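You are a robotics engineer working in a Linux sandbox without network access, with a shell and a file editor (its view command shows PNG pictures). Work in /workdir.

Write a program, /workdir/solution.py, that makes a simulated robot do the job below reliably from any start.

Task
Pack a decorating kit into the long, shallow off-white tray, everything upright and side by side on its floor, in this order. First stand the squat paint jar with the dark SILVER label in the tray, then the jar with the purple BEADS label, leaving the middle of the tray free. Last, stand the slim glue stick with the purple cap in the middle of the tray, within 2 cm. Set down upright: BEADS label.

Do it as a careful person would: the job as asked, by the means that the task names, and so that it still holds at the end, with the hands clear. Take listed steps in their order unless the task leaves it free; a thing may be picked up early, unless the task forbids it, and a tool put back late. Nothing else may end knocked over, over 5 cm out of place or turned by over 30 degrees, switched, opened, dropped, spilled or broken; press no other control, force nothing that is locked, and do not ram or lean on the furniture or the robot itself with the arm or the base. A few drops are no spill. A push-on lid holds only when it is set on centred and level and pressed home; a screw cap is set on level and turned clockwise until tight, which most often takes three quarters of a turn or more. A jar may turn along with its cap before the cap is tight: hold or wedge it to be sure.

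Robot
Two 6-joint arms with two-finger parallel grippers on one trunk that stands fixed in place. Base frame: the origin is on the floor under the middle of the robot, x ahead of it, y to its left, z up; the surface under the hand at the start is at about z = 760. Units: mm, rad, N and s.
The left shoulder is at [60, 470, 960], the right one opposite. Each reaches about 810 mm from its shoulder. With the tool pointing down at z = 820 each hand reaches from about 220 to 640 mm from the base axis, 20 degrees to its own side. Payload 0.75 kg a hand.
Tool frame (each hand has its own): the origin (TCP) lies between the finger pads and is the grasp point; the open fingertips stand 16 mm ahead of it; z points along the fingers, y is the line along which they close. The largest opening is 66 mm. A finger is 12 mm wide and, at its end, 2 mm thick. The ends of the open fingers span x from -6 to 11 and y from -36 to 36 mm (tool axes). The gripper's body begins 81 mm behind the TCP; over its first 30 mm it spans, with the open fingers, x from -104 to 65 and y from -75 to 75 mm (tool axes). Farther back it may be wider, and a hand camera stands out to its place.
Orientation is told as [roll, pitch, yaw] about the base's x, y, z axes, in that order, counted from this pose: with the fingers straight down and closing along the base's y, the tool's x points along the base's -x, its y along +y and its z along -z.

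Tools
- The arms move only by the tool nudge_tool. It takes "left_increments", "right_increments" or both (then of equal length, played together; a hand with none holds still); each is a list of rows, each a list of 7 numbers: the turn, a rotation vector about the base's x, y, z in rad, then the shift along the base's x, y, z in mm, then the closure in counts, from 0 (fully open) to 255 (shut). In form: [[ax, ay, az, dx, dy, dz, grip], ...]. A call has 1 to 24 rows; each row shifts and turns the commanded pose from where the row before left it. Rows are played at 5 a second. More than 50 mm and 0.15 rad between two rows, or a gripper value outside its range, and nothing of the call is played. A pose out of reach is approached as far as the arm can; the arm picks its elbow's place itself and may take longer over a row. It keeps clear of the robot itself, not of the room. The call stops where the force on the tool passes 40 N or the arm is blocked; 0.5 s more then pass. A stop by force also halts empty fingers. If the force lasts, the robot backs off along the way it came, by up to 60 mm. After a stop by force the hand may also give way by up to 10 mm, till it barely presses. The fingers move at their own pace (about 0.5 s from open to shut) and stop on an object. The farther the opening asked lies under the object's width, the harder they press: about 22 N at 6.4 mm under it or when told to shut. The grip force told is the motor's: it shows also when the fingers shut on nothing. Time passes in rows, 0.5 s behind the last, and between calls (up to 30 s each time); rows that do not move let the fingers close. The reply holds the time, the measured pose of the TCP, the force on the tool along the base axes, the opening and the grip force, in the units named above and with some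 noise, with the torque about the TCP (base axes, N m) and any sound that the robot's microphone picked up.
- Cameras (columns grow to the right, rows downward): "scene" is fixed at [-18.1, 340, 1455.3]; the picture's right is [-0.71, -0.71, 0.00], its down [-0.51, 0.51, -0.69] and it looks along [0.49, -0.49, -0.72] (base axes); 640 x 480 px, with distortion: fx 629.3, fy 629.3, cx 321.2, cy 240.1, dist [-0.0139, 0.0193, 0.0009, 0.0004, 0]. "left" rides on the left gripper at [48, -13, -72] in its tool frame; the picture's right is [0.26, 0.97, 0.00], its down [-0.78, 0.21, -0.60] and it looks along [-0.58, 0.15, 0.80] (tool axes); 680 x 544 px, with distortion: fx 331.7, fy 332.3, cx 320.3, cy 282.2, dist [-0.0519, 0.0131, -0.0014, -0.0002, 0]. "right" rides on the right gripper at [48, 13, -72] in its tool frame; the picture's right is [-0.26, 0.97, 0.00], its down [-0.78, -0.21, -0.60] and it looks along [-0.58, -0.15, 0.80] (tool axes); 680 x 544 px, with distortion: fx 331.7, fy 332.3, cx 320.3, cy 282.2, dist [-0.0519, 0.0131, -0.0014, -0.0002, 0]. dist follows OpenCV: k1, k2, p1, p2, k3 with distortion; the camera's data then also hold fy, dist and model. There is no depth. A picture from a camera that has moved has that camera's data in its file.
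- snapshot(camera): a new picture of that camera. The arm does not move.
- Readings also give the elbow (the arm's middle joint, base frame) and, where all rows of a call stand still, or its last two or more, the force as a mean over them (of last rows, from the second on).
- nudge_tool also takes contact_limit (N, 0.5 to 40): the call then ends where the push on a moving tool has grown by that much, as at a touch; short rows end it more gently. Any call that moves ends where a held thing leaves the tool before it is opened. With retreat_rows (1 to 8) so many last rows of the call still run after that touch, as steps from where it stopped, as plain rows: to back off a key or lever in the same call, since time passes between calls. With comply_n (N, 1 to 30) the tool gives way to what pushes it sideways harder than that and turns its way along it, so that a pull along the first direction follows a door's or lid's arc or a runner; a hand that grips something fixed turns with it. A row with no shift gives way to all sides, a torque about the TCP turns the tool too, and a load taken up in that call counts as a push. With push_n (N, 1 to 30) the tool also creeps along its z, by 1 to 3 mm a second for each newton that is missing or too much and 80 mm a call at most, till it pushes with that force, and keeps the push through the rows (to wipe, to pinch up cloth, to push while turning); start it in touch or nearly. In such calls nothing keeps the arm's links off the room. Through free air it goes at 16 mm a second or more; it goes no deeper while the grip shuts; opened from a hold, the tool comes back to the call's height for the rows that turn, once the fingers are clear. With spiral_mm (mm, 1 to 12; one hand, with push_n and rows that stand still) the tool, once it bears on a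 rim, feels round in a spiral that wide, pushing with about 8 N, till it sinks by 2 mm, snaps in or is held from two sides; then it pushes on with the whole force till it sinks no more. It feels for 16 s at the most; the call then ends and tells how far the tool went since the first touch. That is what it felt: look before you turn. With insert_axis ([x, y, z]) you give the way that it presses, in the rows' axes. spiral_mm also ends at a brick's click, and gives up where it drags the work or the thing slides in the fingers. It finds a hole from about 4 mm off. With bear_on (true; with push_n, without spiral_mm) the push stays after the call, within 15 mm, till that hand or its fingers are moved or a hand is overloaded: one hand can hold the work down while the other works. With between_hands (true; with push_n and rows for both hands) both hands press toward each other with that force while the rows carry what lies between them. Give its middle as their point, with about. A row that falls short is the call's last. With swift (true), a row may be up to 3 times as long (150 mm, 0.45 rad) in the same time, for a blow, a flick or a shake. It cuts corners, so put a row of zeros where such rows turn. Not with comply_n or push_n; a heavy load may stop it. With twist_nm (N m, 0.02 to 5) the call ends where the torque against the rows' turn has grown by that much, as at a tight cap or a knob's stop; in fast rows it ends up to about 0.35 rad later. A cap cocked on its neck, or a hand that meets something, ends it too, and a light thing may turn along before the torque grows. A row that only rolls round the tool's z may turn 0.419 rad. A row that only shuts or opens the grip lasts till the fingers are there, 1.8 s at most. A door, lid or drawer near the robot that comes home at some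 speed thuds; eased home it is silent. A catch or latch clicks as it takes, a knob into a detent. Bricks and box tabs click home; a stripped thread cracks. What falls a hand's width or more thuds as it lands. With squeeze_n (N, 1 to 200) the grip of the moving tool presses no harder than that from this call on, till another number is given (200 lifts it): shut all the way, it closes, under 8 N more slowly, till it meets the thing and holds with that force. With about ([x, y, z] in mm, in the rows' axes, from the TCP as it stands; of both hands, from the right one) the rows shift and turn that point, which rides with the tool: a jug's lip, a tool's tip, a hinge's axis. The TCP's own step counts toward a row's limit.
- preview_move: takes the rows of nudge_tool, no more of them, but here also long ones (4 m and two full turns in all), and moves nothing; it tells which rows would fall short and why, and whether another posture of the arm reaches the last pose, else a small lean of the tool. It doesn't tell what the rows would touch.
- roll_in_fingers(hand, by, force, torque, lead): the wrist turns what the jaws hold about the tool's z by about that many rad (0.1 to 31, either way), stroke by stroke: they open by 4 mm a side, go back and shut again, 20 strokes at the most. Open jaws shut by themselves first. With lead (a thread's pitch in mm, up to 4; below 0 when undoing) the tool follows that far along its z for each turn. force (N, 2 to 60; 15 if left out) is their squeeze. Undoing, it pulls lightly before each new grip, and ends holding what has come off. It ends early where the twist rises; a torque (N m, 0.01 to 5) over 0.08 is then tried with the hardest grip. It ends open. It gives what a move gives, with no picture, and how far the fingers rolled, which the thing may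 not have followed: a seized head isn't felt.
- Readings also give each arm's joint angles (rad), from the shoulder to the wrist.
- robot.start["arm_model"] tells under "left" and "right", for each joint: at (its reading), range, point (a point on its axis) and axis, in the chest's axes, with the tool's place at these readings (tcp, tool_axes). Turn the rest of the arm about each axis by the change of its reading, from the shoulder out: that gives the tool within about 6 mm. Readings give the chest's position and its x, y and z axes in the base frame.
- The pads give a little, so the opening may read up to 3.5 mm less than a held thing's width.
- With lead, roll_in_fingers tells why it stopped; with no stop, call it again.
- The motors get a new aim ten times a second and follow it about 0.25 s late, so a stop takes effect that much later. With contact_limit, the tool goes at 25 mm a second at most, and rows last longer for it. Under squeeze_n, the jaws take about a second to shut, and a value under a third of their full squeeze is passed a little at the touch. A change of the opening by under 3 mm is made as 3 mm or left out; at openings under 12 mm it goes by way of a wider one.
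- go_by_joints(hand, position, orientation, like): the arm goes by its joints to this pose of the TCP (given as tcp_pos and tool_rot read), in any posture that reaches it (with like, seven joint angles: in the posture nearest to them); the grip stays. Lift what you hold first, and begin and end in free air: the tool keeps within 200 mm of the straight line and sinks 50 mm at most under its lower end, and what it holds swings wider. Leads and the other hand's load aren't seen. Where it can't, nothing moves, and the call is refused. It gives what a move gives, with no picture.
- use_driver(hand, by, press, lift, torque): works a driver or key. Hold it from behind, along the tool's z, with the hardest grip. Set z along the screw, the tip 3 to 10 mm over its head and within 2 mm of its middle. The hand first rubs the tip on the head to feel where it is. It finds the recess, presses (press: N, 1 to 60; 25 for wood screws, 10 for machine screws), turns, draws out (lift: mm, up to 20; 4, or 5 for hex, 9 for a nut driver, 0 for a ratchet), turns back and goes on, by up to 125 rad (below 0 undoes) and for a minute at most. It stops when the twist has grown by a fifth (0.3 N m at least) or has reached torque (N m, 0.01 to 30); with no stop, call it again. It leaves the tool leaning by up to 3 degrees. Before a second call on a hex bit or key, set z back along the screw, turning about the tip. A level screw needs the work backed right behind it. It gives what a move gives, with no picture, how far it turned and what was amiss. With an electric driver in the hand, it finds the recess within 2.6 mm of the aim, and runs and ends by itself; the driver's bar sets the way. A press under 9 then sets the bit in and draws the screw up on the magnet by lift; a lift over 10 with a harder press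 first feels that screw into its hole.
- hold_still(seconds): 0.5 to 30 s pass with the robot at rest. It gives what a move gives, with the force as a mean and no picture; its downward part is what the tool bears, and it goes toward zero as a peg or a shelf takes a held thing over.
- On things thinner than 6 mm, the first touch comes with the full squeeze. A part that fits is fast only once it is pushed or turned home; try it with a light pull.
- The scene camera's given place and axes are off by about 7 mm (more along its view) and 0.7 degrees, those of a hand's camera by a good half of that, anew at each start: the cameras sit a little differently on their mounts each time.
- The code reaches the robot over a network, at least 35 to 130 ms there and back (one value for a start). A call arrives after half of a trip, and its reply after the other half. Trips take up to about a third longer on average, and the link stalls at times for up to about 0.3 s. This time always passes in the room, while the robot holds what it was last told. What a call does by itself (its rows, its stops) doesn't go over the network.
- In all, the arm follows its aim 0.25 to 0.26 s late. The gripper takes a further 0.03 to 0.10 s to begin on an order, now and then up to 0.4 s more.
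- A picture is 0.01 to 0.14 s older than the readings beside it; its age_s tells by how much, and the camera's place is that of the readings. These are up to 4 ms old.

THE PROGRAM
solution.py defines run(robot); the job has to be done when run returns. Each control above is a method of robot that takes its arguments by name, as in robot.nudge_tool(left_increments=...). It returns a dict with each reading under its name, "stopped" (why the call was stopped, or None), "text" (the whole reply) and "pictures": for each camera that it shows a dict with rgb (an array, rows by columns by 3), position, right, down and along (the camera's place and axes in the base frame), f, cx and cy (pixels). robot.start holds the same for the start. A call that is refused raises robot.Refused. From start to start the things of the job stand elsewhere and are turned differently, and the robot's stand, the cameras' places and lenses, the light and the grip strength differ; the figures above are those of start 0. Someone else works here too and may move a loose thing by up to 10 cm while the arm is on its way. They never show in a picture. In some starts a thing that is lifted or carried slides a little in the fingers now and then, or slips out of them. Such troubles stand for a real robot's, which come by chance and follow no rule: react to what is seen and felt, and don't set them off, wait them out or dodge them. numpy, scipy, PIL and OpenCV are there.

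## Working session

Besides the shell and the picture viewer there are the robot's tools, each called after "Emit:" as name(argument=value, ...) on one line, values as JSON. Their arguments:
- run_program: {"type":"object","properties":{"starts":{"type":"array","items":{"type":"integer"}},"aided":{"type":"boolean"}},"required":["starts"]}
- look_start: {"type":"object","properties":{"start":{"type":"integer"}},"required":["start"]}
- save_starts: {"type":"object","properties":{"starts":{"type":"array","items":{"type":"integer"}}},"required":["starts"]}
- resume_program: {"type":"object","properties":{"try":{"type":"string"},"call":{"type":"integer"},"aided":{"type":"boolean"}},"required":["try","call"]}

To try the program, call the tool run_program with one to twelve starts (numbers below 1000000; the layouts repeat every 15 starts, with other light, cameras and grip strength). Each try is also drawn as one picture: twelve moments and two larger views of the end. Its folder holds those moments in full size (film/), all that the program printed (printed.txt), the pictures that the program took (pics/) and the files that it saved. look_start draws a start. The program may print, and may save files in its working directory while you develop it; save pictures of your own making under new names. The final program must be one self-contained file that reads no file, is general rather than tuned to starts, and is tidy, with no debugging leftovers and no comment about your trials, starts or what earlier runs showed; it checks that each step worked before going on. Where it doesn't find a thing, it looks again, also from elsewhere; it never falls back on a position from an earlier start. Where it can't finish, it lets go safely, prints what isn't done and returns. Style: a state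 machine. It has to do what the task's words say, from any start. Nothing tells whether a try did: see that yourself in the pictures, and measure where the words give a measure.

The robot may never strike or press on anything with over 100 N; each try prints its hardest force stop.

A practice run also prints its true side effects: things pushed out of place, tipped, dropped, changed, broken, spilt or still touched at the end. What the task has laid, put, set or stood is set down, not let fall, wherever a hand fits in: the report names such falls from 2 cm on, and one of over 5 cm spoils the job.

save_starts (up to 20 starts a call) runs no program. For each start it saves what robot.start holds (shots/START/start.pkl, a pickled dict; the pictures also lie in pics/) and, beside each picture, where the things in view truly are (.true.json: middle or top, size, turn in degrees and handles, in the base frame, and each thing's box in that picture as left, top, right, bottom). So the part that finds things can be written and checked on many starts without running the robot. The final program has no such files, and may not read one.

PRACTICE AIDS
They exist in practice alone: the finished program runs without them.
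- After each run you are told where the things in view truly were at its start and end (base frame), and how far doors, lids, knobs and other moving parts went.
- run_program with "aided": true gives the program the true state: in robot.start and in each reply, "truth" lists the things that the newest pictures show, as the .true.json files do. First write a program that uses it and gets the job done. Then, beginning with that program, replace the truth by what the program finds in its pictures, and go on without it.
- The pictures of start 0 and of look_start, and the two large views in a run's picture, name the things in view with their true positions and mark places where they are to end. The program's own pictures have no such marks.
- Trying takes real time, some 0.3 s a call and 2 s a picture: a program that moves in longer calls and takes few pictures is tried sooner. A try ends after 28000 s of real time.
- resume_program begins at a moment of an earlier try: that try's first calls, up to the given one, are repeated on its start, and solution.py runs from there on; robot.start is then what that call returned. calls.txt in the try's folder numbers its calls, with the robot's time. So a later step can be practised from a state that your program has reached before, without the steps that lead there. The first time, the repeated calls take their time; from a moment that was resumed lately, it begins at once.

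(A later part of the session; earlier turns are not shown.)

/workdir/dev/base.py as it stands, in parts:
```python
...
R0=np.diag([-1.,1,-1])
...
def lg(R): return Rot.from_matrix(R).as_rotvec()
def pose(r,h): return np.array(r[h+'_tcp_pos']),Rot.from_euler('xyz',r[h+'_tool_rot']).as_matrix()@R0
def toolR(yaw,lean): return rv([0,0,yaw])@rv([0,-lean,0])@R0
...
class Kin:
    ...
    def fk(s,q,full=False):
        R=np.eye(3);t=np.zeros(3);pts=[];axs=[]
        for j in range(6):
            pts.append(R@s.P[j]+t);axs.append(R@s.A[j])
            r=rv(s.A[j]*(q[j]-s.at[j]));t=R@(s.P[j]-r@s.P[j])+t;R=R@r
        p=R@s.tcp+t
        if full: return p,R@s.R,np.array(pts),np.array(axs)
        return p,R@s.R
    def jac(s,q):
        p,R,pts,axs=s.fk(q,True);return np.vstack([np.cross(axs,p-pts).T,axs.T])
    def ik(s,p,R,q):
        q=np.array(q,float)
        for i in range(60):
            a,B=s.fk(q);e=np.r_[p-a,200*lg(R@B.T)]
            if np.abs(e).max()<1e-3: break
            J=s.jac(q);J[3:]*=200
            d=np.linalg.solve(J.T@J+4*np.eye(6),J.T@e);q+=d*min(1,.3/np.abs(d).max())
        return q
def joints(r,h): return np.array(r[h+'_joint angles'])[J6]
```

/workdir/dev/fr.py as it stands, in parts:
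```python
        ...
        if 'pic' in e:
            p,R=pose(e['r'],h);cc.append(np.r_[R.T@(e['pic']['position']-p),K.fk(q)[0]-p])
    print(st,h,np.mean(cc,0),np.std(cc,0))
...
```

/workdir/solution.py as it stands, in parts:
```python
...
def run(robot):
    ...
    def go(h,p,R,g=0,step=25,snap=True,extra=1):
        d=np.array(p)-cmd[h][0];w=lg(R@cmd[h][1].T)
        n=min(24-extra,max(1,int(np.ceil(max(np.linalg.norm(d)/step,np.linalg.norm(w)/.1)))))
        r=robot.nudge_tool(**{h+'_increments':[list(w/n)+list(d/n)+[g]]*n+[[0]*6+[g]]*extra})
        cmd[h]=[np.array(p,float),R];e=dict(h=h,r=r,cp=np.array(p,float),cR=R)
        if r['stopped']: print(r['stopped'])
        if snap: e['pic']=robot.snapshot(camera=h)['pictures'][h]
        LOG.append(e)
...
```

```bash
cd /workdir/dev; cat > fr2.py <<'E'
from base import *
np.set_printoptions(precision=2)
A=np.array([[*s['left_tool_rot'],*s['right_tool_rot']] for s in [pickle.load(open(f'../shots/{i}/start.pkl','rb')) for i in range(40)]])
print(np.abs(A).max(0)*1000,A.mean(0)*1000)
for si,st in enumerate((0,3,9)):
  D=pickle.load(open(f'../runs/004_start{st}/log.pkl','rb'))
  for h in('left','right'):
    K=Kin(D['start'],h);p0,Rs=pose(D['start'],h);X=[];Y=[];T=[];Q=[];q0=joints(D['start'],h)
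    for e in D['log']:
        if e['h']!=h: continue
        r=e['r'];q=joints(r,h);qc=K.ik(e['cp'],e['cR']@Rs.T@R0,q);J=K.jac(q)
        tau=J.T@np.r_[np.array(r[h+'_force'])/1000,r[h+'_torque']]
        X.append(np.linalg.inv(J)[:,:3]*1000);Y.append(1000*(qc-q));T.append(tau);Q.append(q-q0);q0=q
    X,Y,T,Q=map(np.array,(X,Y,T,Q));n=len(X)
    A=np.concatenate([X,T[:,:,None]*np.eye(6),np.ones((n,6,1))*np.eye(6)[:,[1,2,4]]],2);x=np.linalg.lstsq(A.reshape(n*6,-1),Y.ravel(),rcond=None)[0]
    print(st,h,'off',x[:3],'1/kp',x[3:9],'b',x[9:],'rms',(A@x-Y).std(0))
    E=Y-X@x[:3]
    for s in(1,-1): print('   ',s,' '.join('%6.1f+-%4.1f'%(np.median(E[s*Q[:,j]>.004,j]),E[s*Q[:,j]>.004,j].std()) for j in range(6)))
E
python3 fr2.py
```

```text
[15. 37.  4. 15. 12.  4.] [  7.73   9.23  -1.43 -10.78   8.15   0.88]
0 left off [-2.48 -0.23 -4.72] 1/kp [-0.05 -4.49 -1.84  5.01  2.14 19.47] b [ -5.55 -13.16   1.55] rms [ 3.16 12.61  5.91  6.49  6.04  8.67]
    1   -2.4+- 3.4    5.4+- 4.9   -7.8+- 7.1   -1.7+- 4.7    8.7+- 3.0    5.1+-10.5
    -1   -5.4+- 2.3  -24.3+- 9.8  -22.5+- 4.9   -5.1+- 9.3   -2.4+- 6.0    0.6+- 6.2
0 right off [-0.61  0.86 -6.88] 1/kp [-1.31 -0.42 -1.28  0.5   0.22  1.88] b [-16.18   0.46  -9.68] rms [ 3.18 16.08  6.43  5.63  6.6   6.89]
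    1    3.0+- 3.1   -0.9+- 4.8    7.8+- 5.7   -1.7+- 7.5   -8.2+- 4.7    2.4+- 2.4
    -1   -3.7+- 1.9  -38.6+- 5.5   -7.3+- 5.8   -5.9+- 2.8  -13.4+- 6.0   -7.6+- 8.4
3 left off [-2.73 -1.67 -5.61] 1/kp [ -0.88  -2.46  -1.96   9.17   1.73 -30.35] b [ -9.   -11.04   2.17] rms [ 3.07 15.41  4.29  5.2   6.37  7.59]
    1   -1.3+- 2.6    4.2+- 2.8   -4.9+- 5.3   -3.4+- 3.0   12.2+- 4.3    4.3+- 8.6
    -1   -7.0+- 2.0  -29.1+-12.4  -23.6+- 2.5   -7.3+- 8.2   -1.4+- 5.6   -0.8+- 5.8
3 right off [-1.12  3.37 -5.95] 1/kp [-3.16 -0.25 -1.58 -1.26  0.72 23.89] b [-18.68   5.38  -8.99] rms [ 2.79 14.46  4.47  6.12  4.29  6.71]
    1   -0.3+- 3.3   -6.7+- 3.6   11.6+- 3.2   -1.8+- 8.6   -5.5+- 2.1    3.5+- 2.8
    -1   -5.3+- 1.5  -37.7+- 6.9   -5.3+- 3.4   -7.9+- 3.7  -13.0+- 4.5   -3.2+- 8.1
9 left off [-2.16 -2.32 -6.04] 1/kp [-0.48 -3.07 -1.76  0.65  1.   25.37] b [-14.5   -4.64  -2.4 ] rms [ 2.32 15.59  3.41  3.81  4.88  5.46]
    1   -2.7+- 2.5    0.1+- 3.0    2.3+- 4.2   -2.4+- 2.8    1.2+- 3.3    7.1+- 5.7
    -1   -5.9+- 1.9  -36.2+- 6.9  -14.1+- 2.5   -6.3+- 4.6   -6.8+- 4.4    0.1+- 3.6
9 right off [-2.71  0.76 -2.33] 1/kp [-2.08 -0.19 -1.45  1.46  0.75 62.65] b [ -7.91  -0.2  -16.27] rms [ 2.56 15.24  5.5   5.28  6.48  5.38]
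    1    0.1+- 1.5    3.2+- 4.9    5.5+- 4.9   -4.7+- 5.9  -11.7+- 5.1    6.3+- 3.1
    -1   -4.3+- 1.6  -34.1+- 9.6   -8.7+- 5.8  -10.1+- 3.4  -19.4+- 4.8   -2.8+- 5.6
```

```bash
cd /workdir; cat > dev/exp3.py <<'E'
def run(robot):
    LOG=[]
    h='left';K=Kin(robot.start,h);cmd=[pose(robot.start,h)[0],R0.copy()]
    def go(p,R,n=None,extra=0,tag=None,**kw):
        d=np.array(p)-cmd[0];w=lg(R@cmd[1].T)
        n=n or min(24-extra,max(1,int(np.ceil(max(np.linalg.norm(d)/25,np.linalg.norm(w)/.1)))))
        r=robot.nudge_tool(**{h+'_increments':[list(w/n)+list(d/n)+[0]]*n+[[0]*7]*extra},**kw)
        cmd[:]=[np.array(p,float),R];q=joints(r,h);LOG.append((tag,K.ik(p,R,q),q,r[h+'_force'],r['stopped'],r['t']));return q
    R=toolR(-.75,.4);p=np.array([520,45,900.])
    go(p+[0,0,40],R);q=go(p,R);qc=K.ik(p,R,q)
    for j,st in ((0,.002),(1,.006),(2,.005),(4,.004)):
        for s in [1]*4+[0]+[-1]*10+[0]+[1]*10+[-1]*4:
            qc[j]+=s*st;go(*K.fk(qc),tag=j)
    for j,st in ((1,.05),(2,.03)):
        for n in (1,3,8):
            for s in(-1,1):
                qc[j]+=s*st;go(*K.fk(qc),n=n,tag=10+j);go(*K.fk(qc),n=1,tag=20+j)
    pickle.dump(LOG,open('log.pkl','wb'))
E
cat dev/base.py dev/exp3.py > solution.py
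```

```text
(no output)
```

Emit:
run_program(starts=[3])

```text
start 3: the program ran to its end; ended at 127 s after 146 calls; force stops 0; side effects: none; picture: runs/006_start3/film.png
truly, at the start (base frame, mm): silver paint jar middle [430.0, 190.0, 790.0], turned -90.0 degrees; emblem tray top [498.0, 34.0, 763.0], turned -120.0 degrees; bead jar middle [430.0, -110.0, 799.0], turned -90.0 degrees; glue stick middle [360.0, 17.0, 808.0], turned 118.0 degrees; bead jar lid middle [430.0, -110.0, 835.0], turned -90.0 degrees; silver paint jar lid middle [430.0, 190.0, 817.0], turned -90.0 degrees; press screw middle [600.0, -325.0, 1000.0], turned to 0.0 degrees (shut 0.0, open 1800.0); emblem tray middle [498.0, 34.0, 766.0], turned -120.0 degrees; press yoke middle [615.0, -325.0, 870.0], slid to 0.0 (shut 0.0, open 60.0); press platen middle [615.0, -325.0, 844.0], slid to -0.0 (shut 0.0, open 14.0)
truly, at the end (base frame, mm): silver paint jar middle [430.0, 190.0, 790.0], turned -90.0 degrees; emblem tray top [498.0, 34.0, 763.0], turned -120.0 degrees; bead jar middle [430.0, -110.0, 799.0], turned -90.0 degrees; glue stick middle [360.0, 17.0, 808.0], turned 118.0 degrees; emblem tray middle [498.0, 34.0, 766.0], turned -120.0 degrees; silver paint jar lid middle [430.0, 190.0, 817.0], turned -90.0 degrees; bead jar lid middle [430.0, -110.0, 835.0], turned -90.0 degrees; glue jar lid middle [725.0, 15.0, 817.0], turned -80.0 degrees; glue jar middle [725.0, 15.0, 790.0], turned -80.0 degrees; glue brush pot middle [735.0, -75.0, 802.0], turned -90.0 degrees; glue brush middle [751.0, -85.0, 848.0], turned 60.0 degrees; eraser middle [815.0, 35.0, 766.0], turned -20.0 degrees; press screw middle [600.0, -325.0, 1000.0], turned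 to 0.0 degrees (shut 0.0, open 1800.0); iron weight middle [745.0, -175.0, 796.0], turned -90.0 degrees; glue gun switch middle [851.0, -106.0, 854.0], slid to 0.0 (shut 0.0, open 7.0); hot glue gun middle [850.0, -100.0, 806.0], turned 90.0 degrees
truly, parts that move: press screw turns from 0 (shut) to 1800 (open) degrees: 0 at the start, 0 to 0 on the way, 0 at the end; press yoke slides from 0 (shut) to 60 (open) mm: 0 at the start, 0 to 0 on the way, 0 at the end; press platen slides from 0 (shut) to 14 (open) mm: -0 at the start, -0 to -0 on the way, -0 at the end; glue gun switch slides from 0 (shut) to 7 (open) mm: 0 at the start, 0 to 0 on the way, 0 at the end
```

```bash
cd /workdir; python3 -c "
import pickle,numpy as np,glob
L=pickle.load(open(sorted(glob.glob('runs/*_start3/log.pkl'))[-1],'rb'))
print(np.round(1000*(L[1][1]-L[1][2])))
for tag in (0,1,2,4,11,12):
    j=tag%10;S=[l for l in L if l[0] in((tag,) if tag<10 else (tag,tag+10))];q0=S[0][2][j]
    print(tag,'cmd',' '.join('%4d'%round(1000*(l[1][j]-q0)) for l in S));print(tag,'q  ',' '.join('%4d'%round(1000*(l[2][j]-q0)) for l in S))
    print('   others range',np.round(1000*np.ptp([l[2] for l in S],axis=0)))
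"
```

```text
[  0.   4.   2.  -7. -16.   6.]
0 cmd    2    4    6    8    8    6    4    2    0   -2   -4   -6   -8  -10  -12  -12  -10   -8   -6   -4   -2    0    2    4    6    8    6    4    2    0
0 q      0    0    2    5    5    5    5    2    0   -1   -3   -5   -8  -10  -12  -12  -12  -12  -10  -10   -7   -3   -1    2    4    4    4    4    4    4
   others range [17.  2.  9.  9.  5. 10.]
1 cmd    6   12   18   24   24   18   12    6    0   -6  -12  -18  -24  -30  -36  -36  -30  -24  -18  -12   -6    0    6   12   18   24   18   12    6    0
1 q      0    3    9   16   16   17   17   17   17   17   17   17   17   16    5    5    5    5    5    5    5    5    5   10   10   17   17   17   17   17
   others range [ 3. 17. 14.  9. 14.  8.]
2 cmd    3    8   13   18   18   13    8    3   -2   -7  -12  -17  -22  -27  -32  -32  -27  -22  -17  -12   -7   -2    3    8   13   18   13    8    3   -2
2 q      0    0   16   16   16   16   16   16    7    2    0   -7  -11  -26  -30  -30  -28  -25  -14  -14   -4   -4    3    3   17   23   23   23   12    5
   others range [ 0.  1. 53.  9. 14.  9.]
4 cmd  -10   -6   -2    2    2   -2   -6  -10  -14  -18  -22  -26  -30  -34  -38  -38  -34  -30  -26  -22  -18  -14  -10   -6   -2    2   -2   -6  -10  -14
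4 q      0   -2    8   10   10   10   14    5    5   -7   -7  -14  -16  -16  -25  -25  -25  -23  -23  -12  -12   -5    0    0   10   10   10    7    7    3
   others range [ 0.  1.  9.  5. 39.  2.]
11 cmd  -45  -45    5    5  -45  -45    5    5  -45  -45    5    5
11 q      0   -6    1    1   -2   -2    3    5    1   -6    1    1
   others range [ 0. 11.  2.  5.  9.  0.]
12 cmd  -11  -11   19   19  -11  -11   19   19  -11  -11   19   19
12 q      0    0   21   21   -5   -5   19   19   -4   -5   19   19
   others range [ 0.  2. 26.  1. 10.  0.]
```

```bash
cd /workdir
mkdir -p src; cat > src/1_geometry.py <<'E'
"""Pack the SILVER jar, the BEADS jar and the glue stick into the tray.

The outlines of the things and of the fingers are fitted in the pictures. A Kalman filter keeps
where the things are and how far the arms and cameras lie from their readings. A state machine
picks up and sets down one thing after the other, and looks again before and after each step.
Units are mm and rad.
"""
from dataclasses import dataclass
from itertools import product

import cv2
import numpy as np
from scipy.spatial.transform import Rotation

HANDS = ("left", "right")
ORDER = ("silver", "beads", "glue")
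TITLES = {"silver": "the SILVER jar", "beads": "the BEADS jar", "glue": "the glue stick", "tray": "the tray"}

TABLE_Z = 760.0
FLOOR_Z = TABLE_Z + 3.0
RIM_Z = TABLE_Z + 12.0
TRAY_HALF = np.array([85.0, 35.0])
UP = np.array([0.0, 0.0, 1.0])
TOOL_DOWN = np.diag([-1.0, 1.0, -1.0])
PINCH = np.array([2.0, 0.0, 7.0])  # where the fingers hold a thing, in the tool frame
FULL_GAP = 66.0


# ---------------------------------------------------------------- geometry

def skew(v):
    return np.array([[0.0, -v[2], v[1]], [v[2], 0.0, -v[0]], [-v[1], v[0], 0.0]])


def turn(vector):
    """The rotation matrix of a rotation vector."""
    return cv2.Rodrigues(np.asarray(vector, float))[0]


def turn_vector(matrix):
    return Rotation.from_matrix(matrix).as_rotvec()


def heading(yaw):
    return np.array([np.cos(yaw), np.sin(yaw), 0.0])


def bearing(vector):
    return np.arctan2(vector[1], vector[0])


def flat_length(vector):
    return np.hypot(vector[..., 0], vector[..., 1])


def tool_axes(yaw, lean):
    """Fingers that close level and lean from straight down toward the heading yaw."""
    return turn(yaw * UP) @ turn([0.0, -lean, 0.0]) @ TOOL_DOWN


@dataclass
class Pose:
    R: np.ndarray
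    p: np.ndarray

    def __matmul__(self, other):
        return Pose(self.R @ other.R, self.R @ other.p + self.p)

    def inverse(self):
        return Pose(self.R.T, -self.R.T @ self.p)

    def apply(self, points):
        return points @ self.R.T + self.p

    def shifted(self, shift):
        return Pose(self.R, self.p + shift)

    def toward(self, other, share):
        return Pose(turn(share * turn_vector(other.R @ self.R.T)) @ self.R, self.p + share * (other.p - self.p))

    def steps_to(self, other, shift, angle):
        """Poses on the straight way to another, no farther apart than shift and angle."""
        count = max(np.linalg.norm(other.p - self.p) / shift, np.linalg.norm(turn_vector(other.R @ self.R.T)) / angle)
        count = max(1, int(np.ceil(count)))
        return [self.toward(other, (k + 1) / count) for k in range(count)]


def ring(radius, z, count=72):
    angles = np.arange(count) * 2 * np.pi / count
    return np.column_stack([radius * np.cos(angles), radius * np.sin(angles), np.full(count, z)])


def rounded_rectangle(half_length, half_width, radius, z):
    points = []
    for quarter, (sx, sy) in enumerate([(1, 1), (-1, 1), (-1, -1), (1, -1)]):
        for angle in np.linspace(0, np.pi / 2, 7) + quarter * np.pi / 2:
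            points.append([sx * (half_length - radius) + radius * np.cos(angle),
                           sy * (half_width - radius) + radius * np.sin(angle), z])
    return np.array(points)


def box(xs, ys, zs):
    return np.array(list(product(xs, ys, zs)), float)


# ---------------------------------------------------------------- shapes

@dataclass
class Feature:
    """A convex part whose outline shows in one colour channel; edges among its blind points do not."""
    channel: str
    points: np.ndarray
    blind: np.ndarray


@dataclass
class Shape:
    """A thing, with its origin in the middle of its foot."""
    features: list
    body: np.ndarray
    radius: float
    height: float
    grip_z: float = 0.0
    grip_width: float = 0.0
    seat: float = 0.0  # how far from the middle of the tray it is to stand


def cap_feature(channel, radius, low, high, chamfer, low_edge_shows):
    points = np.vstack([ring(radius, low), ring(radius, high - chamfer), ring(radius - chamfer, high)])
    return Feature(channel, points, (points[:, 2] == low) & (not low_edge_shows))


def jar_shape(radius, lid_radius, height, seat):
    lid = cap_feature("dark", lid_radius, height - 13.0, height, 0.8, False)
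    body = np.vstack([ring(radius - 3, 0.0, 24), ring(radius, 4.0, 24), ring(radius, height - 22, 24),
                      ring(lid_radius, height, 24)])
    return Shape([lid], body, radius, height, height - 6.5, 2 * lid_radius, seat)


def stick_shape():
    cap = cap_feature("purple", 12.1, 59.3, 96.6, 2.0, True)
    return Shape([cap], np.vstack([ring(12.4, 0.0, 16), ring(12.4, 96.6, 16)]), 12.4, 96.6, 85.0, 24.2)


def tray_shape():
    points = np.vstack([rounded_rectangle(85.3, 35.4, 9.2, 10.8), rounded_rectangle(80.5, 31.1, 7.2, 1.9)])
    return Shape([Feature("warm", points, np.zeros(len(points), bool))], points, 92.0, 12.0)


SHAPES = {"silver": jar_shape(32.0, 29.7, 63.2, 48.0), "beads": jar_shape(28.0, 25.8, 81.0, 51.0),
          "glue": stick_shape(), "tray": tray_shape()}

FINGER_END = np.vstack([box([-1.36, 8.59], [0.08, 1.89], [16.0]), box([-14.85, 14.0], [3.75], [-22.0]),
                        box([-13.0, 16.24], [18.23], [-22.0])])
FINGER_ROOT = np.vstack([FINGER_END[4:], box([-28.0, 22.0], [2.0, 45.0], [-52.0])])


def on_finger(points, side, gap):
    """Points given from a finger's inner face, in the tool frame."""
    return (points + [0.0, gap / 2, 0.0]) * [1.0, side, 1.0]


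def finger_feature(side, gap):
    return Feature("dark", on_finger(FINGER_END, side, gap), FINGER_END[:, 2] < 0)


E
cat > src/2_vision.py <<'E'
# ---------------------------------------------------------------- pictures

@dataclass
class Outline:
    """Samples of a feature's outline: points on the feature, their pixels and outward normals."""
    points: np.ndarray
    pixels: np.ndarray
    normals: np.ndarray

    def __getitem__(self, keep):
        return Outline(self.points[keep], self.pixels[keep], self.normals[keep])

    def __len__(self):
        return len(self.points)


class View:
    """A picture with its lens, and channels in which a clear outline is a step of about 1."""

    def __init__(self, camera, picture):
        self.camera = camera
        axes = np.column_stack([picture["right"], picture["down"], picture["along"]])
        self.given = Pose(Rotation.from_matrix(axes).as_matrix(), np.array(picture["position"], float))
        self.focal = np.array([picture["f"], picture.get("fy", picture["f"])])
        self.centre = np.array([picture["cx"], picture["cy"]])
        self.distortion = np.array(picture.get("dist", np.zeros(5)), float)
        rgb = np.asarray(picture["rgb"], np.float32)
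        sharp = cv2.GaussianBlur(rgb, (0, 0), 0.7)
        logs = np.log(cv2.GaussianBlur(rgb, (0, 0), 1.0) + 8.0)
        white = np.percentile(sharp.mean(axis=2), 75)
        self.light = (sharp.mean(axis=2) / white).astype(np.float32)
        purple = (sharp[..., 0] + sharp[..., 2]) / 2 - sharp[..., 1]
        self.channels = {"dark": -2.0 * self.light,
                         "warm": 13.0 * (logs[..., 0] - logs[..., 2]),
                         "purple": (8.0 * purple / white).astype(np.float32)}

    def project(self, points):
        """Pixels of points in the camera's frame."""
        depth = np.maximum(points[..., 2], 1.0)
        x, y = points[..., 0] / depth, points[..., 1] / depth
        r2 = np.minimum(x * x + y * y, 4.0)
        k1, k2, p1, p2, k3 = self.distortion
        radial = 1 + r2 * (k1 + r2 * (k2 + r2 * k3))
        bent = [x * radial + 2 * p1 * x * y + p2 * (r2 + 2 * x * x), y * radial + p1 * (r2 + 2 * y * y) + 2 * p2 * x * y]
        return np.stack(bent, axis=-1) * self.focal + self.centre

    def contains(self, pixels, margin=0.0):
        height, width = self.light.shape
        return np.all((pixels >= margin) & (pixels <= [width - 1 - margin, height - 1 - margin]), axis=-1)

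    @staticmethod
    def sample(image, pixels):
        """The image's values at the pixels, NaN outside it."""
        flat = pixels.reshape(-1, 2).astype(np.float32)
        grid = np.vstack([flat, np.zeros((1024 - len(flat) % 1024, 2), np.float32)]).reshape(-1, 1024, 2)
        values = cv2.remap(image, grid, None, cv2.INTER_LINEAR, borderMode=cv2.BORDER_CONSTANT, borderValue=np.nan)
        return values.ravel()[:len(flat)].reshape(pixels.shape[:-1])

    def outline(self, feature, pose, most=200):
        """The outline of a feature whose pose in the camera's frame is given."""
        seen = pose.apply(feature.points)
        if seen[:, 2].min() < 10.0:
            return Outline(np.zeros((0, 3)), np.zeros((0, 2)), np.zeros((0, 2)))
        plane = seen[:, :2] / seen[:, 2:]
        first = cv2.convexHull(plane.astype(np.float32), returnPoints=False).ravel()
        second = np.roll(first, -1)
        shows = ~(feature.blind[first] & feature.blind[second])
        first, second = first[shows], second[shows]
        lengths = np.linalg.norm(plane[second] - plane[first], axis=1) * self.focal[0]
        marks = np.concatenate([[0.0], np.cumsum(lengths)])
        count = int(np.clip(marks[-1] / 4, 24, most)) if len(first) else 0
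        along = (np.arange(count) + 0.5) * marks[-1] / max(count, 1)
        edge = np.searchsorted(marks, along) - 1
        a, b, share = first[edge], second[edge], (along - marks[edge]) / lengths[edge]
        share = share * seen[a, 2] / (share * seen[a, 2] + (1 - share) * seen[b, 2])
        span = feature.points[b] - feature.points[a]
        points = feature.points[a] + share[:, None] * span
        pixels = self.project(pose.apply(points))
        tangents = self.project(pose.apply(points + 1e-3 * span)) - pixels
        normals = tangents[:, ::-1] * [1.0, -1.0] / np.linalg.norm(tangents, axis=1)[:, None]
        return Outline(points, pixels, normals)

    def open_mask(self, solids):
        """1 where none of the convex solids (points in the camera's frame) covers the picture."""
        mask = np.ones(self.light.shape, np.float32)
        for points in solids:
            points = points[points[:, 2] > 8.0]
            if len(points) > 2:
                plane = (points[:, :2] / points[:, 2:]).astype(np.float32)
                hull = points[cv2.convexHull(plane, returnPoints=False).ravel()]
                rim = np.linspace(hull, np.roll(hull, -1, axis=0), 8, endpoint=False, axis=1).reshape(-1, 3)
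                cv2.fillPoly(mask, [np.clip(self.project(rim), -5000, 5000).round().astype(np.int32)], 0.0)
        return cv2.erode(mask, np.ones((7, 7), np.uint8))

    def contrast(self, channel, inner, outer):
        """The step of a channel between pixels inside and outside an outline; 0 where it is of the wrong kind."""
        image = self.channels[channel]
        step = self.sample(image, inner) - self.sample(image, outer)
        inside, outside = self.sample(self.light, inner), self.sample(self.light, outer)
        if channel == "dark":
            fits = (inside < 0.62 * outside) & (inside < 0.65)
        elif channel == "warm":
            fits = (inside > 0.4) & (outside > 0.35) & (step < 2.6)
        else:
            fits = inside > 0.12
        return np.nan_to_num(step) * fits

    def edges(self, channel, outline, reach):
        """How far along its normal each sample has its edge, and whether that edge is clear."""
        offsets = np.arange(-reach - 3.0, reach + 3.01, 0.5)
        normals = outline.normals
        rays = outline.pixels[:, None] + offsets[None, :, None] * normals[:, None]
        sideways = (normals[:, ::-1] * [1.0, -1.0])[:, None]
        profile = np.mean([self.sample(self.channels[channel], rays + s * sideways) for s in (-1.5, 0.0, 1.5)], axis=0)
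        fall, offsets = np.nan_to_num(profile[:, :-4] - profile[:, 4:]), offsets[2:-2]
        best = np.argmax(fall * np.exp(-0.5 * (offsets / (reach + 1.0)) ** 2), axis=1)
        peak = np.clip(best, 2, len(offsets) - 3)
        before, at, after = (fall[np.arange(len(peak)), peak + k] for k in (-2, 0, 2))
        found = offsets[peak] + np.clip(0.5 * (before - after) / np.minimum(before - 2 * at + after, -1e-6), -1, 1)
        pixels = outline.pixels + found[:, None] * normals
        return found, (best == peak) & (self.contrast(channel, pixels - 3 * normals, pixels + 3 * normals) > 0.4)

    def scan(self, feature, camera, pose, reach, yaws, mask):
        """Slide and turn a feature over the table; gives the best (score, pose) pairs, the best first."""
        distance = np.linalg.norm(pose.p - camera.p)
        tile = min(0.25 * distance, 2 * reach)
        side = np.arange(-np.ceil(reach / tile - 0.5), np.ceil(reach / tile - 0.5) + 1) * tile
        to_camera, hits = camera.inverse(), []
        for dx, dy in product(side, side):
            middle = pose.p + [dx, dy, 0.0]
            seen = to_camera.apply(middle + pose.R @ feature.points.mean(axis=0))
            if seen[2] < 20.0 or not self.contains(self.project(seen), -0.5 * self.focal[0]):
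                continue
            pixel = np.linalg.norm(seen) / self.focal[0]
            step = max(2.0 * pixel, 0.024 * np.ptp(feature.points, axis=0).max(), tile / 40)
            grid = np.arange(-tile / 2, tile / 2, step) + step / 2
            shifts = box(grid, grid, [0.0])
            for yaw in yaws:
                turned = Pose(turn(yaw * UP) @ pose.R, middle)
                outline = self.outline(feature, to_camera @ turned, 40)
                if not len(outline):
                    continue
                pixels = self.project(to_camera.apply(turned.apply(outline.points))[None] + (shifts @ camera.R)[:, None])
                across = max(2.5, step / pixel) * outline.normals
                usable = self.sample(mask, pixels) > 0.5
                steps = np.clip(self.contrast(feature.channel, pixels - across, pixels + across), -0.5, 1.0)
                scores = (steps * usable).sum(axis=1) / (0.75 * usable.sum(axis=1) + 0.25 * len(outline))
                for _ in range(3):
                    k = np.argmax(scores)
                    hits.append((scores[k], turned.shifted(shifts[k])))
                    scores[flat_length(shifts - shifts[k]) < 20.0] = -1.0
        best = []
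        for score, hit in sorted(hits, key=lambda pair: -pair[0]):
            if score > 0.25 and len(best) < 6 and all(flat_length(hit.p - other.p) > 20.0 for _, other in best):
                best.append((score, hit))
        return best


E
cat > src/3_arm.py <<'E'
# ---------------------------------------------------------------- arms

class MotionStopped(Exception):
    """A move ended early, on a force or because what the hand held has left it."""


class Arm:
    """One arm: its kinematics, and moves that lead each joint by what its friction holds back."""

    JOINTS = [0, 1, 3, 4, 5, 6]
    WAIST, SHOULDER, ELBOW, ROLL, WRIST = range(5)

    def __init__(self, robot, hand):
        self.robot, self.hand = robot, hand
        model, chest = robot.start["arm_model"][hand], np.array(robot.start["chest position"])
        self.points = np.array(model["point"])[self.JOINTS] + chest
        axes = np.array(model["axis"])[self.JOINTS]
        self.axes = axes / np.linalg.norm(axes, axis=1)[:, None]
        self.reference = np.array(model["at"])[self.JOINTS]
        self.limits = np.array(model["range"])[self.JOINTS]
        self.home = Pose(Rotation.from_matrix(np.array(model["tool_axes"]).T).as_matrix(), np.array(model["tcp"]) + chest)
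        self.shoulder = self.points[self.SHOULDER]
        self.hand_length = np.linalg.norm(self.home.p - self.points[self.WRIST])
        self.read(robot.start)
        self.command = Pose(TOOL_DOWN, self.home.p + [2.0, 0.0, 5.0])
        self.opening = FULL_GAP
        self.lead_up = np.array([2.0, 8.0, 4.0, 3.0, 4.0, 4.0]) * 1e-3
        self.lead_down = np.array([-2.0, -34.0, -12.0, -3.0, -6.0, -4.0]) * 1e-3

    def read(self, reply):
        self.q = np.array(reply[self.hand + "_joint angles"])[self.JOINTS]
        self.gap = reply[self.hand + "_finger_gap"]
        self.grip_force = reply[self.hand + "_grip_force"]
        axes = Rotation.from_euler("xyz", reply[self.hand + "_tool_rot"]).as_matrix() @ TOOL_DOWN
        self.reading = Pose(axes, np.array(reply[self.hand + "_tcp_pos"]))

    def chain(self, q):
        """The tool's pose at these joint angles, with a point on each joint's axis and that axis."""
        link, points, axes = Pose(np.eye(3), np.zeros(3)), [], []
        for point, axis, angle in zip(self.points, self.axes, q - self.reference):
            points.append(link.apply(point))
            axes.append(link.R @ axis)
            rotation = turn(axis * angle)
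            link = link @ Pose(rotation, point - rotation @ point)
        return link @ self.home, np.array(points), np.array(axes)

    def solve(self, goal, q):
        """The joint angles near q that bring the tool to a pose."""
        for _ in range(40):
            tool, points, axes = self.chain(q)
            error = np.concatenate([goal.p - tool.p, 200.0 * turn_vector(goal.R @ tool.R.T)])
            if np.abs(error).max() < 0.01:
                break
            jacobian = np.vstack([np.cross(axes, tool.p - points).T, 200.0 * axes.T])
            change = np.linalg.solve(jacobian.T @ jacobian + 4.0 * np.eye(6), jacobian.T @ error)
            q = q + change * min(1.0, 0.3 / np.abs(change).max())
        return q

    def posture(self, tool):
        """For a pose of the tool: the wrist's distance from the shoulder, and the wrist's three angles."""
        wrist = tool.p - self.hand_length * tool.R[:, 2] - self.shoulder
        stretch = np.linalg.norm(wrist)
        dip = np.arccos(min(stretch / 606.0, 1.0)) - np.arcsin(wrist[2] / stretch)
        forearm = turn(bearing(wrist) * UP) @ turn([0.0, dip, 0.0])
        local = forearm.T @ tool.R
        bend = np.arccos(np.clip(local[0, 2], -1.0, 1.0))
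        return stretch, np.arctan2(local[1, 2], -local[2, 2]), bend, np.arctan2(local[0, 1], -local[0, 0])

    def lead(self):
        """How far each joint's command lies from its reading."""
        return self.solve(self.command, self.q) - self.q

    def play(self, commands, rests=0, **options):
        """Send joint commands as rows, and then some rows that stand still."""
        poses = []
        for q in commands:
            poses += (poses[-1] if poses else self.command).steps_to(self.chain(q)[0], 45.0, 0.14)
        poses += [poses[-1] if poses else self.command] * rests
        grip = int(round(255 * (1 - self.opening / FULL_GAP)))
        for first in range(0, len(poses), 24):
            rows = []
            for pose in poses[first:first + 24]:
                rows.append([*turn_vector(pose.R @ self.command.R.T).tolist(), *(pose.p - self.command.p).tolist(), grip])
                self.command = pose
            reply = self.robot.nudge_tool(**{self.hand + "_increments": rows}, **options)
            self.read(reply)
            if reply["stopped"]:
                self.command = self.reading
                raise MotionStopped(reply["stopped"])

    def follow(self, path):
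        """Bring the joints' readings along a path, and learn from where they end."""
        lead, last, travel, commands = self.lead(), self.q, np.zeros(6), []
        for q in path:
            change = q - last
            wanted = np.where(change > 0, self.lead_up, self.lead_down)
            lead = lead + np.clip(wanted - lead, -8 * np.abs(change), 8 * np.abs(change))
            travel = np.where(change * travel > 0, travel + change, change)
            commands.append(q + lead)
            last = q
        self.play(commands, rests=1)
        self.learn(np.where(np.abs(travel) > 0.015, np.sign(travel), 0.0))

    def learn(self, directions):
        """Note the lead of the joints that have just moved in these directions."""
        surprise = self.lead() - np.where(directions > 0, self.lead_up, self.lead_down)
        surprise = np.clip(surprise, -0.03, 0.03) * (directions != 0)
        shared = np.array([0.6, 0.1, 0.5, 0.6, 0.6, 0.6])
        self.lead_up += surprise * np.where(directions > 0, 0.8, shared)
        self.lead_down += surprise * np.where(directions < 0, 0.8, shared)

    def resting_command(self):
        """A command in the middle of each joint's dead band, under which none of them creeps."""
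        return self.q + (self.lead_up + self.lead_down) / 2

    def trim(self, changes):
        """Turn single joints by a little. All but the waist take a run-up, since they jump from rest."""
        rest = self.resting_command()
        rest[self.SHOULDER] = (self.q + self.lead())[self.SHOULDER]
        back, goal, directions = rest.copy(), rest.copy(), np.zeros(6)
        for joint, change in changes.items():
            directions[joint] = np.sign(change)
            goal[joint] = self.q[joint] + change + (self.lead_up if change > 0 else self.lead_down)[joint]
            if joint != self.WAIST:
                back[joint] = goal[joint] - directions[joint] * max(0.04, abs(change))
        before = self.q
        self.play([back, back, (back + goal) / 2, goal], rests=1)
        directions[self.WAIST] *= abs(self.q - before)[self.WAIST] > 0.001
        self.learn(directions)

    def dip(self, angle):
        """Lower the hand by the shoulder alone, so that the other joints' friction plays no part."""
        start = self.resting_command()
        start[self.SHOULDER] = self.q[self.SHOULDER] + self.lead_up[self.SHOULDER]
        count = max(1, int(np.ceil(angle / 0.008)))
        self.play([start + np.eye(6)[self.SHOULDER] * angle * (k + 1) / count for k in range(count)], rests=1)

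    def set_opening(self, opening, **options):
        self.opening = opening
        self.play([self.resting_command()], rests=3, **options)


E
cat > src/4_belief.py <<'E'
# ---------------------------------------------------------------- what is where

@dataclass
class Fit:
    """The filter's state after fitting outlines, and how well they agree with the picture."""
    x: np.ndarray
    P: np.ndarray
    inliers: int
    support: float  # share of the uncovered outline that has its edge in place
    surprise: float  # squared distance from the state before, in standard deviations


class Belief:
    """A Kalman filter over the errors of the joints and cameras and the poses of the things."""

    def __init__(self, arms, views):
        self.arms = arms
        names = ["scene", *HANDS, *(hand + " mount" for hand in HANDS), *SHAPES]
        self.slot = {name: slice(6 * k, 6 * k + 6) for k, name in enumerate(names)}
        self.x = np.zeros(6 * len(names))
        self.P = np.zeros((len(self.x), len(self.x)))
        self.loosen("scene", [6.0] * 3 + [0.009] * 3)
        for hand in HANDS:
            self.loosen(hand, [0.015, 0.02, 0.02, 0.035, 0.035, 0.04])
            self.loosen(hand + " mount", [4.5, 3.0, 4.5] + [0.005] * 3)
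        self.scene = views["scene"].given
        self.mounts = {hand: arms[hand].chain(arms[hand].q)[0].inverse() @ views[hand].given for hand in HANDS}
        self.last_q = {hand: arms[hand].q for hand in HANDS}
        self.base = {}
        self.holder = {}

    def loosen(self, name, deviations):
        self.P[self.slot[name], self.slot[name]] += np.diag(np.square(deviations))

    def put(self, name, pose, deviations, holder=None):
        """Start a thing afresh at a pose in the base frame, or in the tool frame of the hand that holds it."""
        slot = self.slot[name]
        self.x[slot], self.P[slot, :], self.P[:, slot] = 0.0, 0.0, 0.0
        self.base[name], self.holder[name] = pose, holder
        self.loosen(name, deviations)

    def forget(self, name):
        self.base.pop(name, None)
        self.holder.pop(name, None)

    def knows(self, name):
        return name in self.base

    def drift(self, hand):
        """Play and sag change as the arm moves."""
        moved = np.abs(self.arms[hand].q - self.last_q[hand])
        self.last_q[hand] = self.arms[hand].q
        play = np.array([1.2, 0.5, 0.7, 1.5, 1.0, 1.0]) * 1e-3 * np.minimum(1.0, 0.3 + moved / 0.01)
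        self.loosen(hand, np.hypot(play, 0.003 * np.sqrt(moved.max())))

    # Each of the following gives a pose, and the twist that a change of the state gives it.

    def tool_twists(self, hand, x):
        arm = self.arms[hand]
        tool, points, axes = arm.chain(arm.q + x[self.slot[hand]])
        twists = np.zeros((6, len(x)))
        twists[:, self.slot[hand]] = np.vstack([np.cross(points, axes).T, axes.T])
        return tool, twists

    def part_twists(self, name, base, pivot, hand, x):
        parent, twists = self.tool_twists(hand, x) if hand else (Pose(np.eye(3), np.zeros(3)), np.zeros((6, len(x))))
        shift, rotation = x[self.slot[name]][:3], turn(x[self.slot[name]][3:])
        pivot = base.apply(pivot)
        pose = parent @ Pose(rotation @ base.R, rotation @ (base.p - pivot) + pivot + shift)
        lever = skew(parent.apply(pivot + shift)) @ parent.R
        twists[:, self.slot[name]] = np.block([[parent.R, lever], [np.zeros((3, 3)), parent.R]])
        return pose, twists

    def camera_twists(self, camera, x):
        if camera == "scene":
            return self.part_twists("scene", self.scene, np.zeros(3), None, x)
        return self.part_twists(camera + " mount", self.mounts[camera], np.zeros(3), camera, x)

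    def body_twists(self, name, x):
        if name in HANDS:
            return self.tool_twists(name, x)
        return self.part_twists(name, self.base[name], SHAPES[name].grip_z * UP, self.holder[name], x)

    def pose(self, name):
        """The pose of a thing, or of a hand's tool, in the base frame."""
        return self.body_twists(name, self.x)[0]

    def camera(self, camera):
        return self.camera_twists(camera, self.x)[0]

    def joint_error(self, hand):
        return self.x[self.slot[hand]]

    def spread(self, name, frame_twists):
        """The covariance of a thing's place, relative to what moves by frame_twists."""
        pose, twists = self.body_twists(name, self.x)
        moves = np.hstack([np.eye(3), -skew(pose.p)]) @ (twists - frame_twists)
        return moves @ self.P @ moves.T

    def fit(self, view, name, features, mask, guess=None, reaches=(5, 3, 2, 2)):
        """Fit the features' outlines to a picture, beginning at a guessed pose. Changes nothing."""
        x, gain, pull = self.x, np.eye(len(self.x)), np.zeros(len(self.x))
        inliers = uncovered = 0
        for reach in reaches:
            relative = self.camera_twists(view.camera, x)[0].inverse() @ (guess or self.body_twists(name, x)[0])
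            guess, found, uncovered = None, [], 0
            for feature in features:
                outline = view.outline(feature, relative)
                outline = outline[view.contains(outline.pixels, 5.0) & (view.sample(mask, outline.pixels) > 0.5)]
                uncovered += len(outline)
                if len(outline):
                    offsets, clear = view.edges(feature.channel, outline, reach)
                    outline.pixels += offsets[:, None] * outline.normals
                    found.append((outline[clear], offsets[clear]))
            if sum(len(outline) for outline, _ in found) < 8:
                return Fit(self.x, self.P, 0, 0.0, 0.0)
            edges = Outline(*(np.vstack([getattr(outline, field) for outline, _ in found])
                              for field in ("points", "pixels", "normals")))
            misses = np.concatenate([offsets for _, offsets in found])
            for _ in range(3):
                weights = 1 / (1 + (misses / max(0.6, reach / 3)) ** 2)
                errors, slopes = self.edge_errors(view, name, edges, x)
                # All edges may lie a little too far in or out together.
                weighted = slopes.T * weights - np.outer(slopes.T @ weights, weights) / (weights.sum() + 6.0)
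                gain = np.linalg.inv(np.eye(len(x)) + weighted @ slopes @ self.P)
                pull = gain @ weighted @ (slopes @ (x - self.x) - errors)
                x = self.x + self.P @ pull
                misses = self.edge_errors(view, name, edges, x)[0]
            inliers = int((np.abs(misses) < 1.0).sum())
        P = self.P @ gain
        return Fit(x, (P + P.T) / 2, inliers, inliers / uncovered, pull @ self.P @ pull)

    def edge_errors(self, view, name, edges, x):
        """How far each outline point lies outside its edge, in pixels, and how that changes with the state."""
        camera, camera_twists = self.camera_twists(view.camera, x)
        body, body_twists = self.body_twists(name, x)
        world = body.apply(edges.points)
        seen = camera.inverse().apply(world)
        pixels = view.project(seen)
        slope = np.column_stack([((view.project(seen + 0.01 * axis) - pixels) * edges.normals).sum(axis=1) / 0.01
                                 for axis in np.eye(3)]) @ camera.R.T
        slopes = np.hstack([slope, np.cross(world, slope)]) @ (body_twists - camera_twists)
        return ((pixels - edges.pixels) * edges.normals).sum(axis=1), slopes

    def accept(self, fit):
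        self.x, self.P = fit.x, fit.P


E
cat > dev/t_scan.py <<'E'
import sys,pickle,json,time,glob
exec(''.join(open(f).read() for f in sorted(glob.glob('/workdir/src/[1-4]*.py'))))
np.set_printoptions(precision=1,suppress=True,linewidth=200)
NAMES=dict(silver='silver paint jar',beads='bead jar',glue='glue stick',tray='emblem tray')
class Rb: pass
for i in map(int,sys.argv[1:]):
    s=pickle.load(open(f'/workdir/shots/{i}/start.pkl','rb'));rb=Rb();rb.start=s
    T={t['name']:t for t in json.load(open(f'/workdir/shots/{i}/pics/000_scene.true.json'))['things'] if 'centre' in t}
    arms={h:Arm(rb,h) for h in HANDS};views={c:View(c,p) for c,p in s['pictures'].items()};B=Belief(arms,views);v=views['scene'];cam=B.camera('scene');mask=v.open_mask([])
    out=f'{i}: '
    for n in SHAPES:
        t=time.time();hits=v.scan(SHAPES[n].features[0],cam,Pose(np.eye(3),np.array([450,0,760.])),900,np.arange(30)*np.pi/30 if n=='tray' else [0],mask)
        out+=f'\n   {n} {time.time()-t:.1f}s '
        for sc,h in hits[:4]:
            B.put(n,h,[50,50,0,0,0,.2 if n=='tray' else 0]);f=B.fit(v,n,SHAPES[n].features,mask)
            who=min(T,key=lambda k:flat_length(np.array(T[k]['centre'])-h.p)+('lid' in k));d=flat_length(np.array(T[who]['centre'])-h.p)
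            out+=f'| {who[:6] if d<45 else "?"} {sc:.2f} s{f.support:.2f} m{f.surprise:.0f} '
    print(out)
E
python3 dev/t_scan.py 0 6 12 17
```

```text
0: 
   silver 0.2s | bead j 1.00 s0.50 m0 | silver 1.00 s1.00 m0 | ? 0.78 s0.62 m0 | ? 0.76 s0.75 m0 
   beads 0.2s | bead j 1.00 s1.00 m0 | silver 1.00 s0.62 m0 | ? 0.76 s0.46 m0 | ? 0.75 s0.58 m0 
   glue 0.2s | glue s 1.00 s1.00 m0 | ? 0.69 s0.33 m0 | ? 0.64 s0.33 m0 | ? 0.52 s0.00 m0 
   tray 6.1s | emblem 0.95 s1.00 m0 | emblem 0.62 s0.81 m0 | emblem 0.61 s0.68 m0 | press  0.59 s0.21 m0 
6: 
   silver 0.2s | bead j 1.00 s0.46 m0 | silver 1.00 s1.00 m0 | ? 0.82 s0.71 m0 | ? 0.73 s0.54 m0 
   beads 0.2s | bead j 1.00 s1.00 m0 | silver 1.00 s0.67 m0 | ? 0.82 s0.75 m0 | ? 0.72 s0.46 m0 
   glue 0.2s | glue s 0.87 s1.00 m0 | ? 0.38 s0.35 m0 | glue s 0.35 s1.00 m0 | ? 0.27 s0.00 m0 
   tray 7.5s | emblem 0.91 s0.92 m0 | ? 0.57 s0.00 m0 | ? 0.55 s0.00 m0 | emblem 0.55 s0.55 m0 
12: 
   silver 0.1s | bead j 1.00 s0.58 m0 | silver 1.00 s1.00 m0 | ? 0.81 s0.62 m0 | ? 0.77 s0.54 m0 
   beads 0.1s | bead j 1.00 s1.00 m0 | silver 0.97 s0.75 m0 | ? 0.80 s0.58 m0 | ? 0.79 s1.00 m0 
   glue 0.1s | glue s 0.90 s0.96 m0 | ? 0.77 s0.67 m0 | ? 0.73 s0.42 m0 | ? 0.64 s0.08 m0 
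   tray 3.8s | emblem 0.74 s0.71 m0 | ? 0.59 s0.00 m0 | ? 0.56 s0.09 m0 | ? 0.55 s0.11 m0 
17: 
   silver 0.1s | silver 1.00 s1.00 m0 | bead j 0.97 s0.54 m0 | ? 0.78 s0.46 m0 | ? 0.72 s0.62 m0 
   beads 0.1s | silver 1.00 s0.71 m0 | bead j 0.98 s1.00 m0 | ? 0.80 s0.42 m0 | ? 0.77 s0.46 m0 
   glue 0.1s | glue s 0.81 s1.00 m0 | ? 0.67 s0.46 m0 | ? 0.59 s0.38 m0 | ? 0.48 s0.25 m0 
   tray 4.4s | emblem 0.79 s0.93 m0 | ? 0.58 s0.39 m1 | ? 0.57 s0.00 m0 | ? 0.55 s0.35 m0 
```

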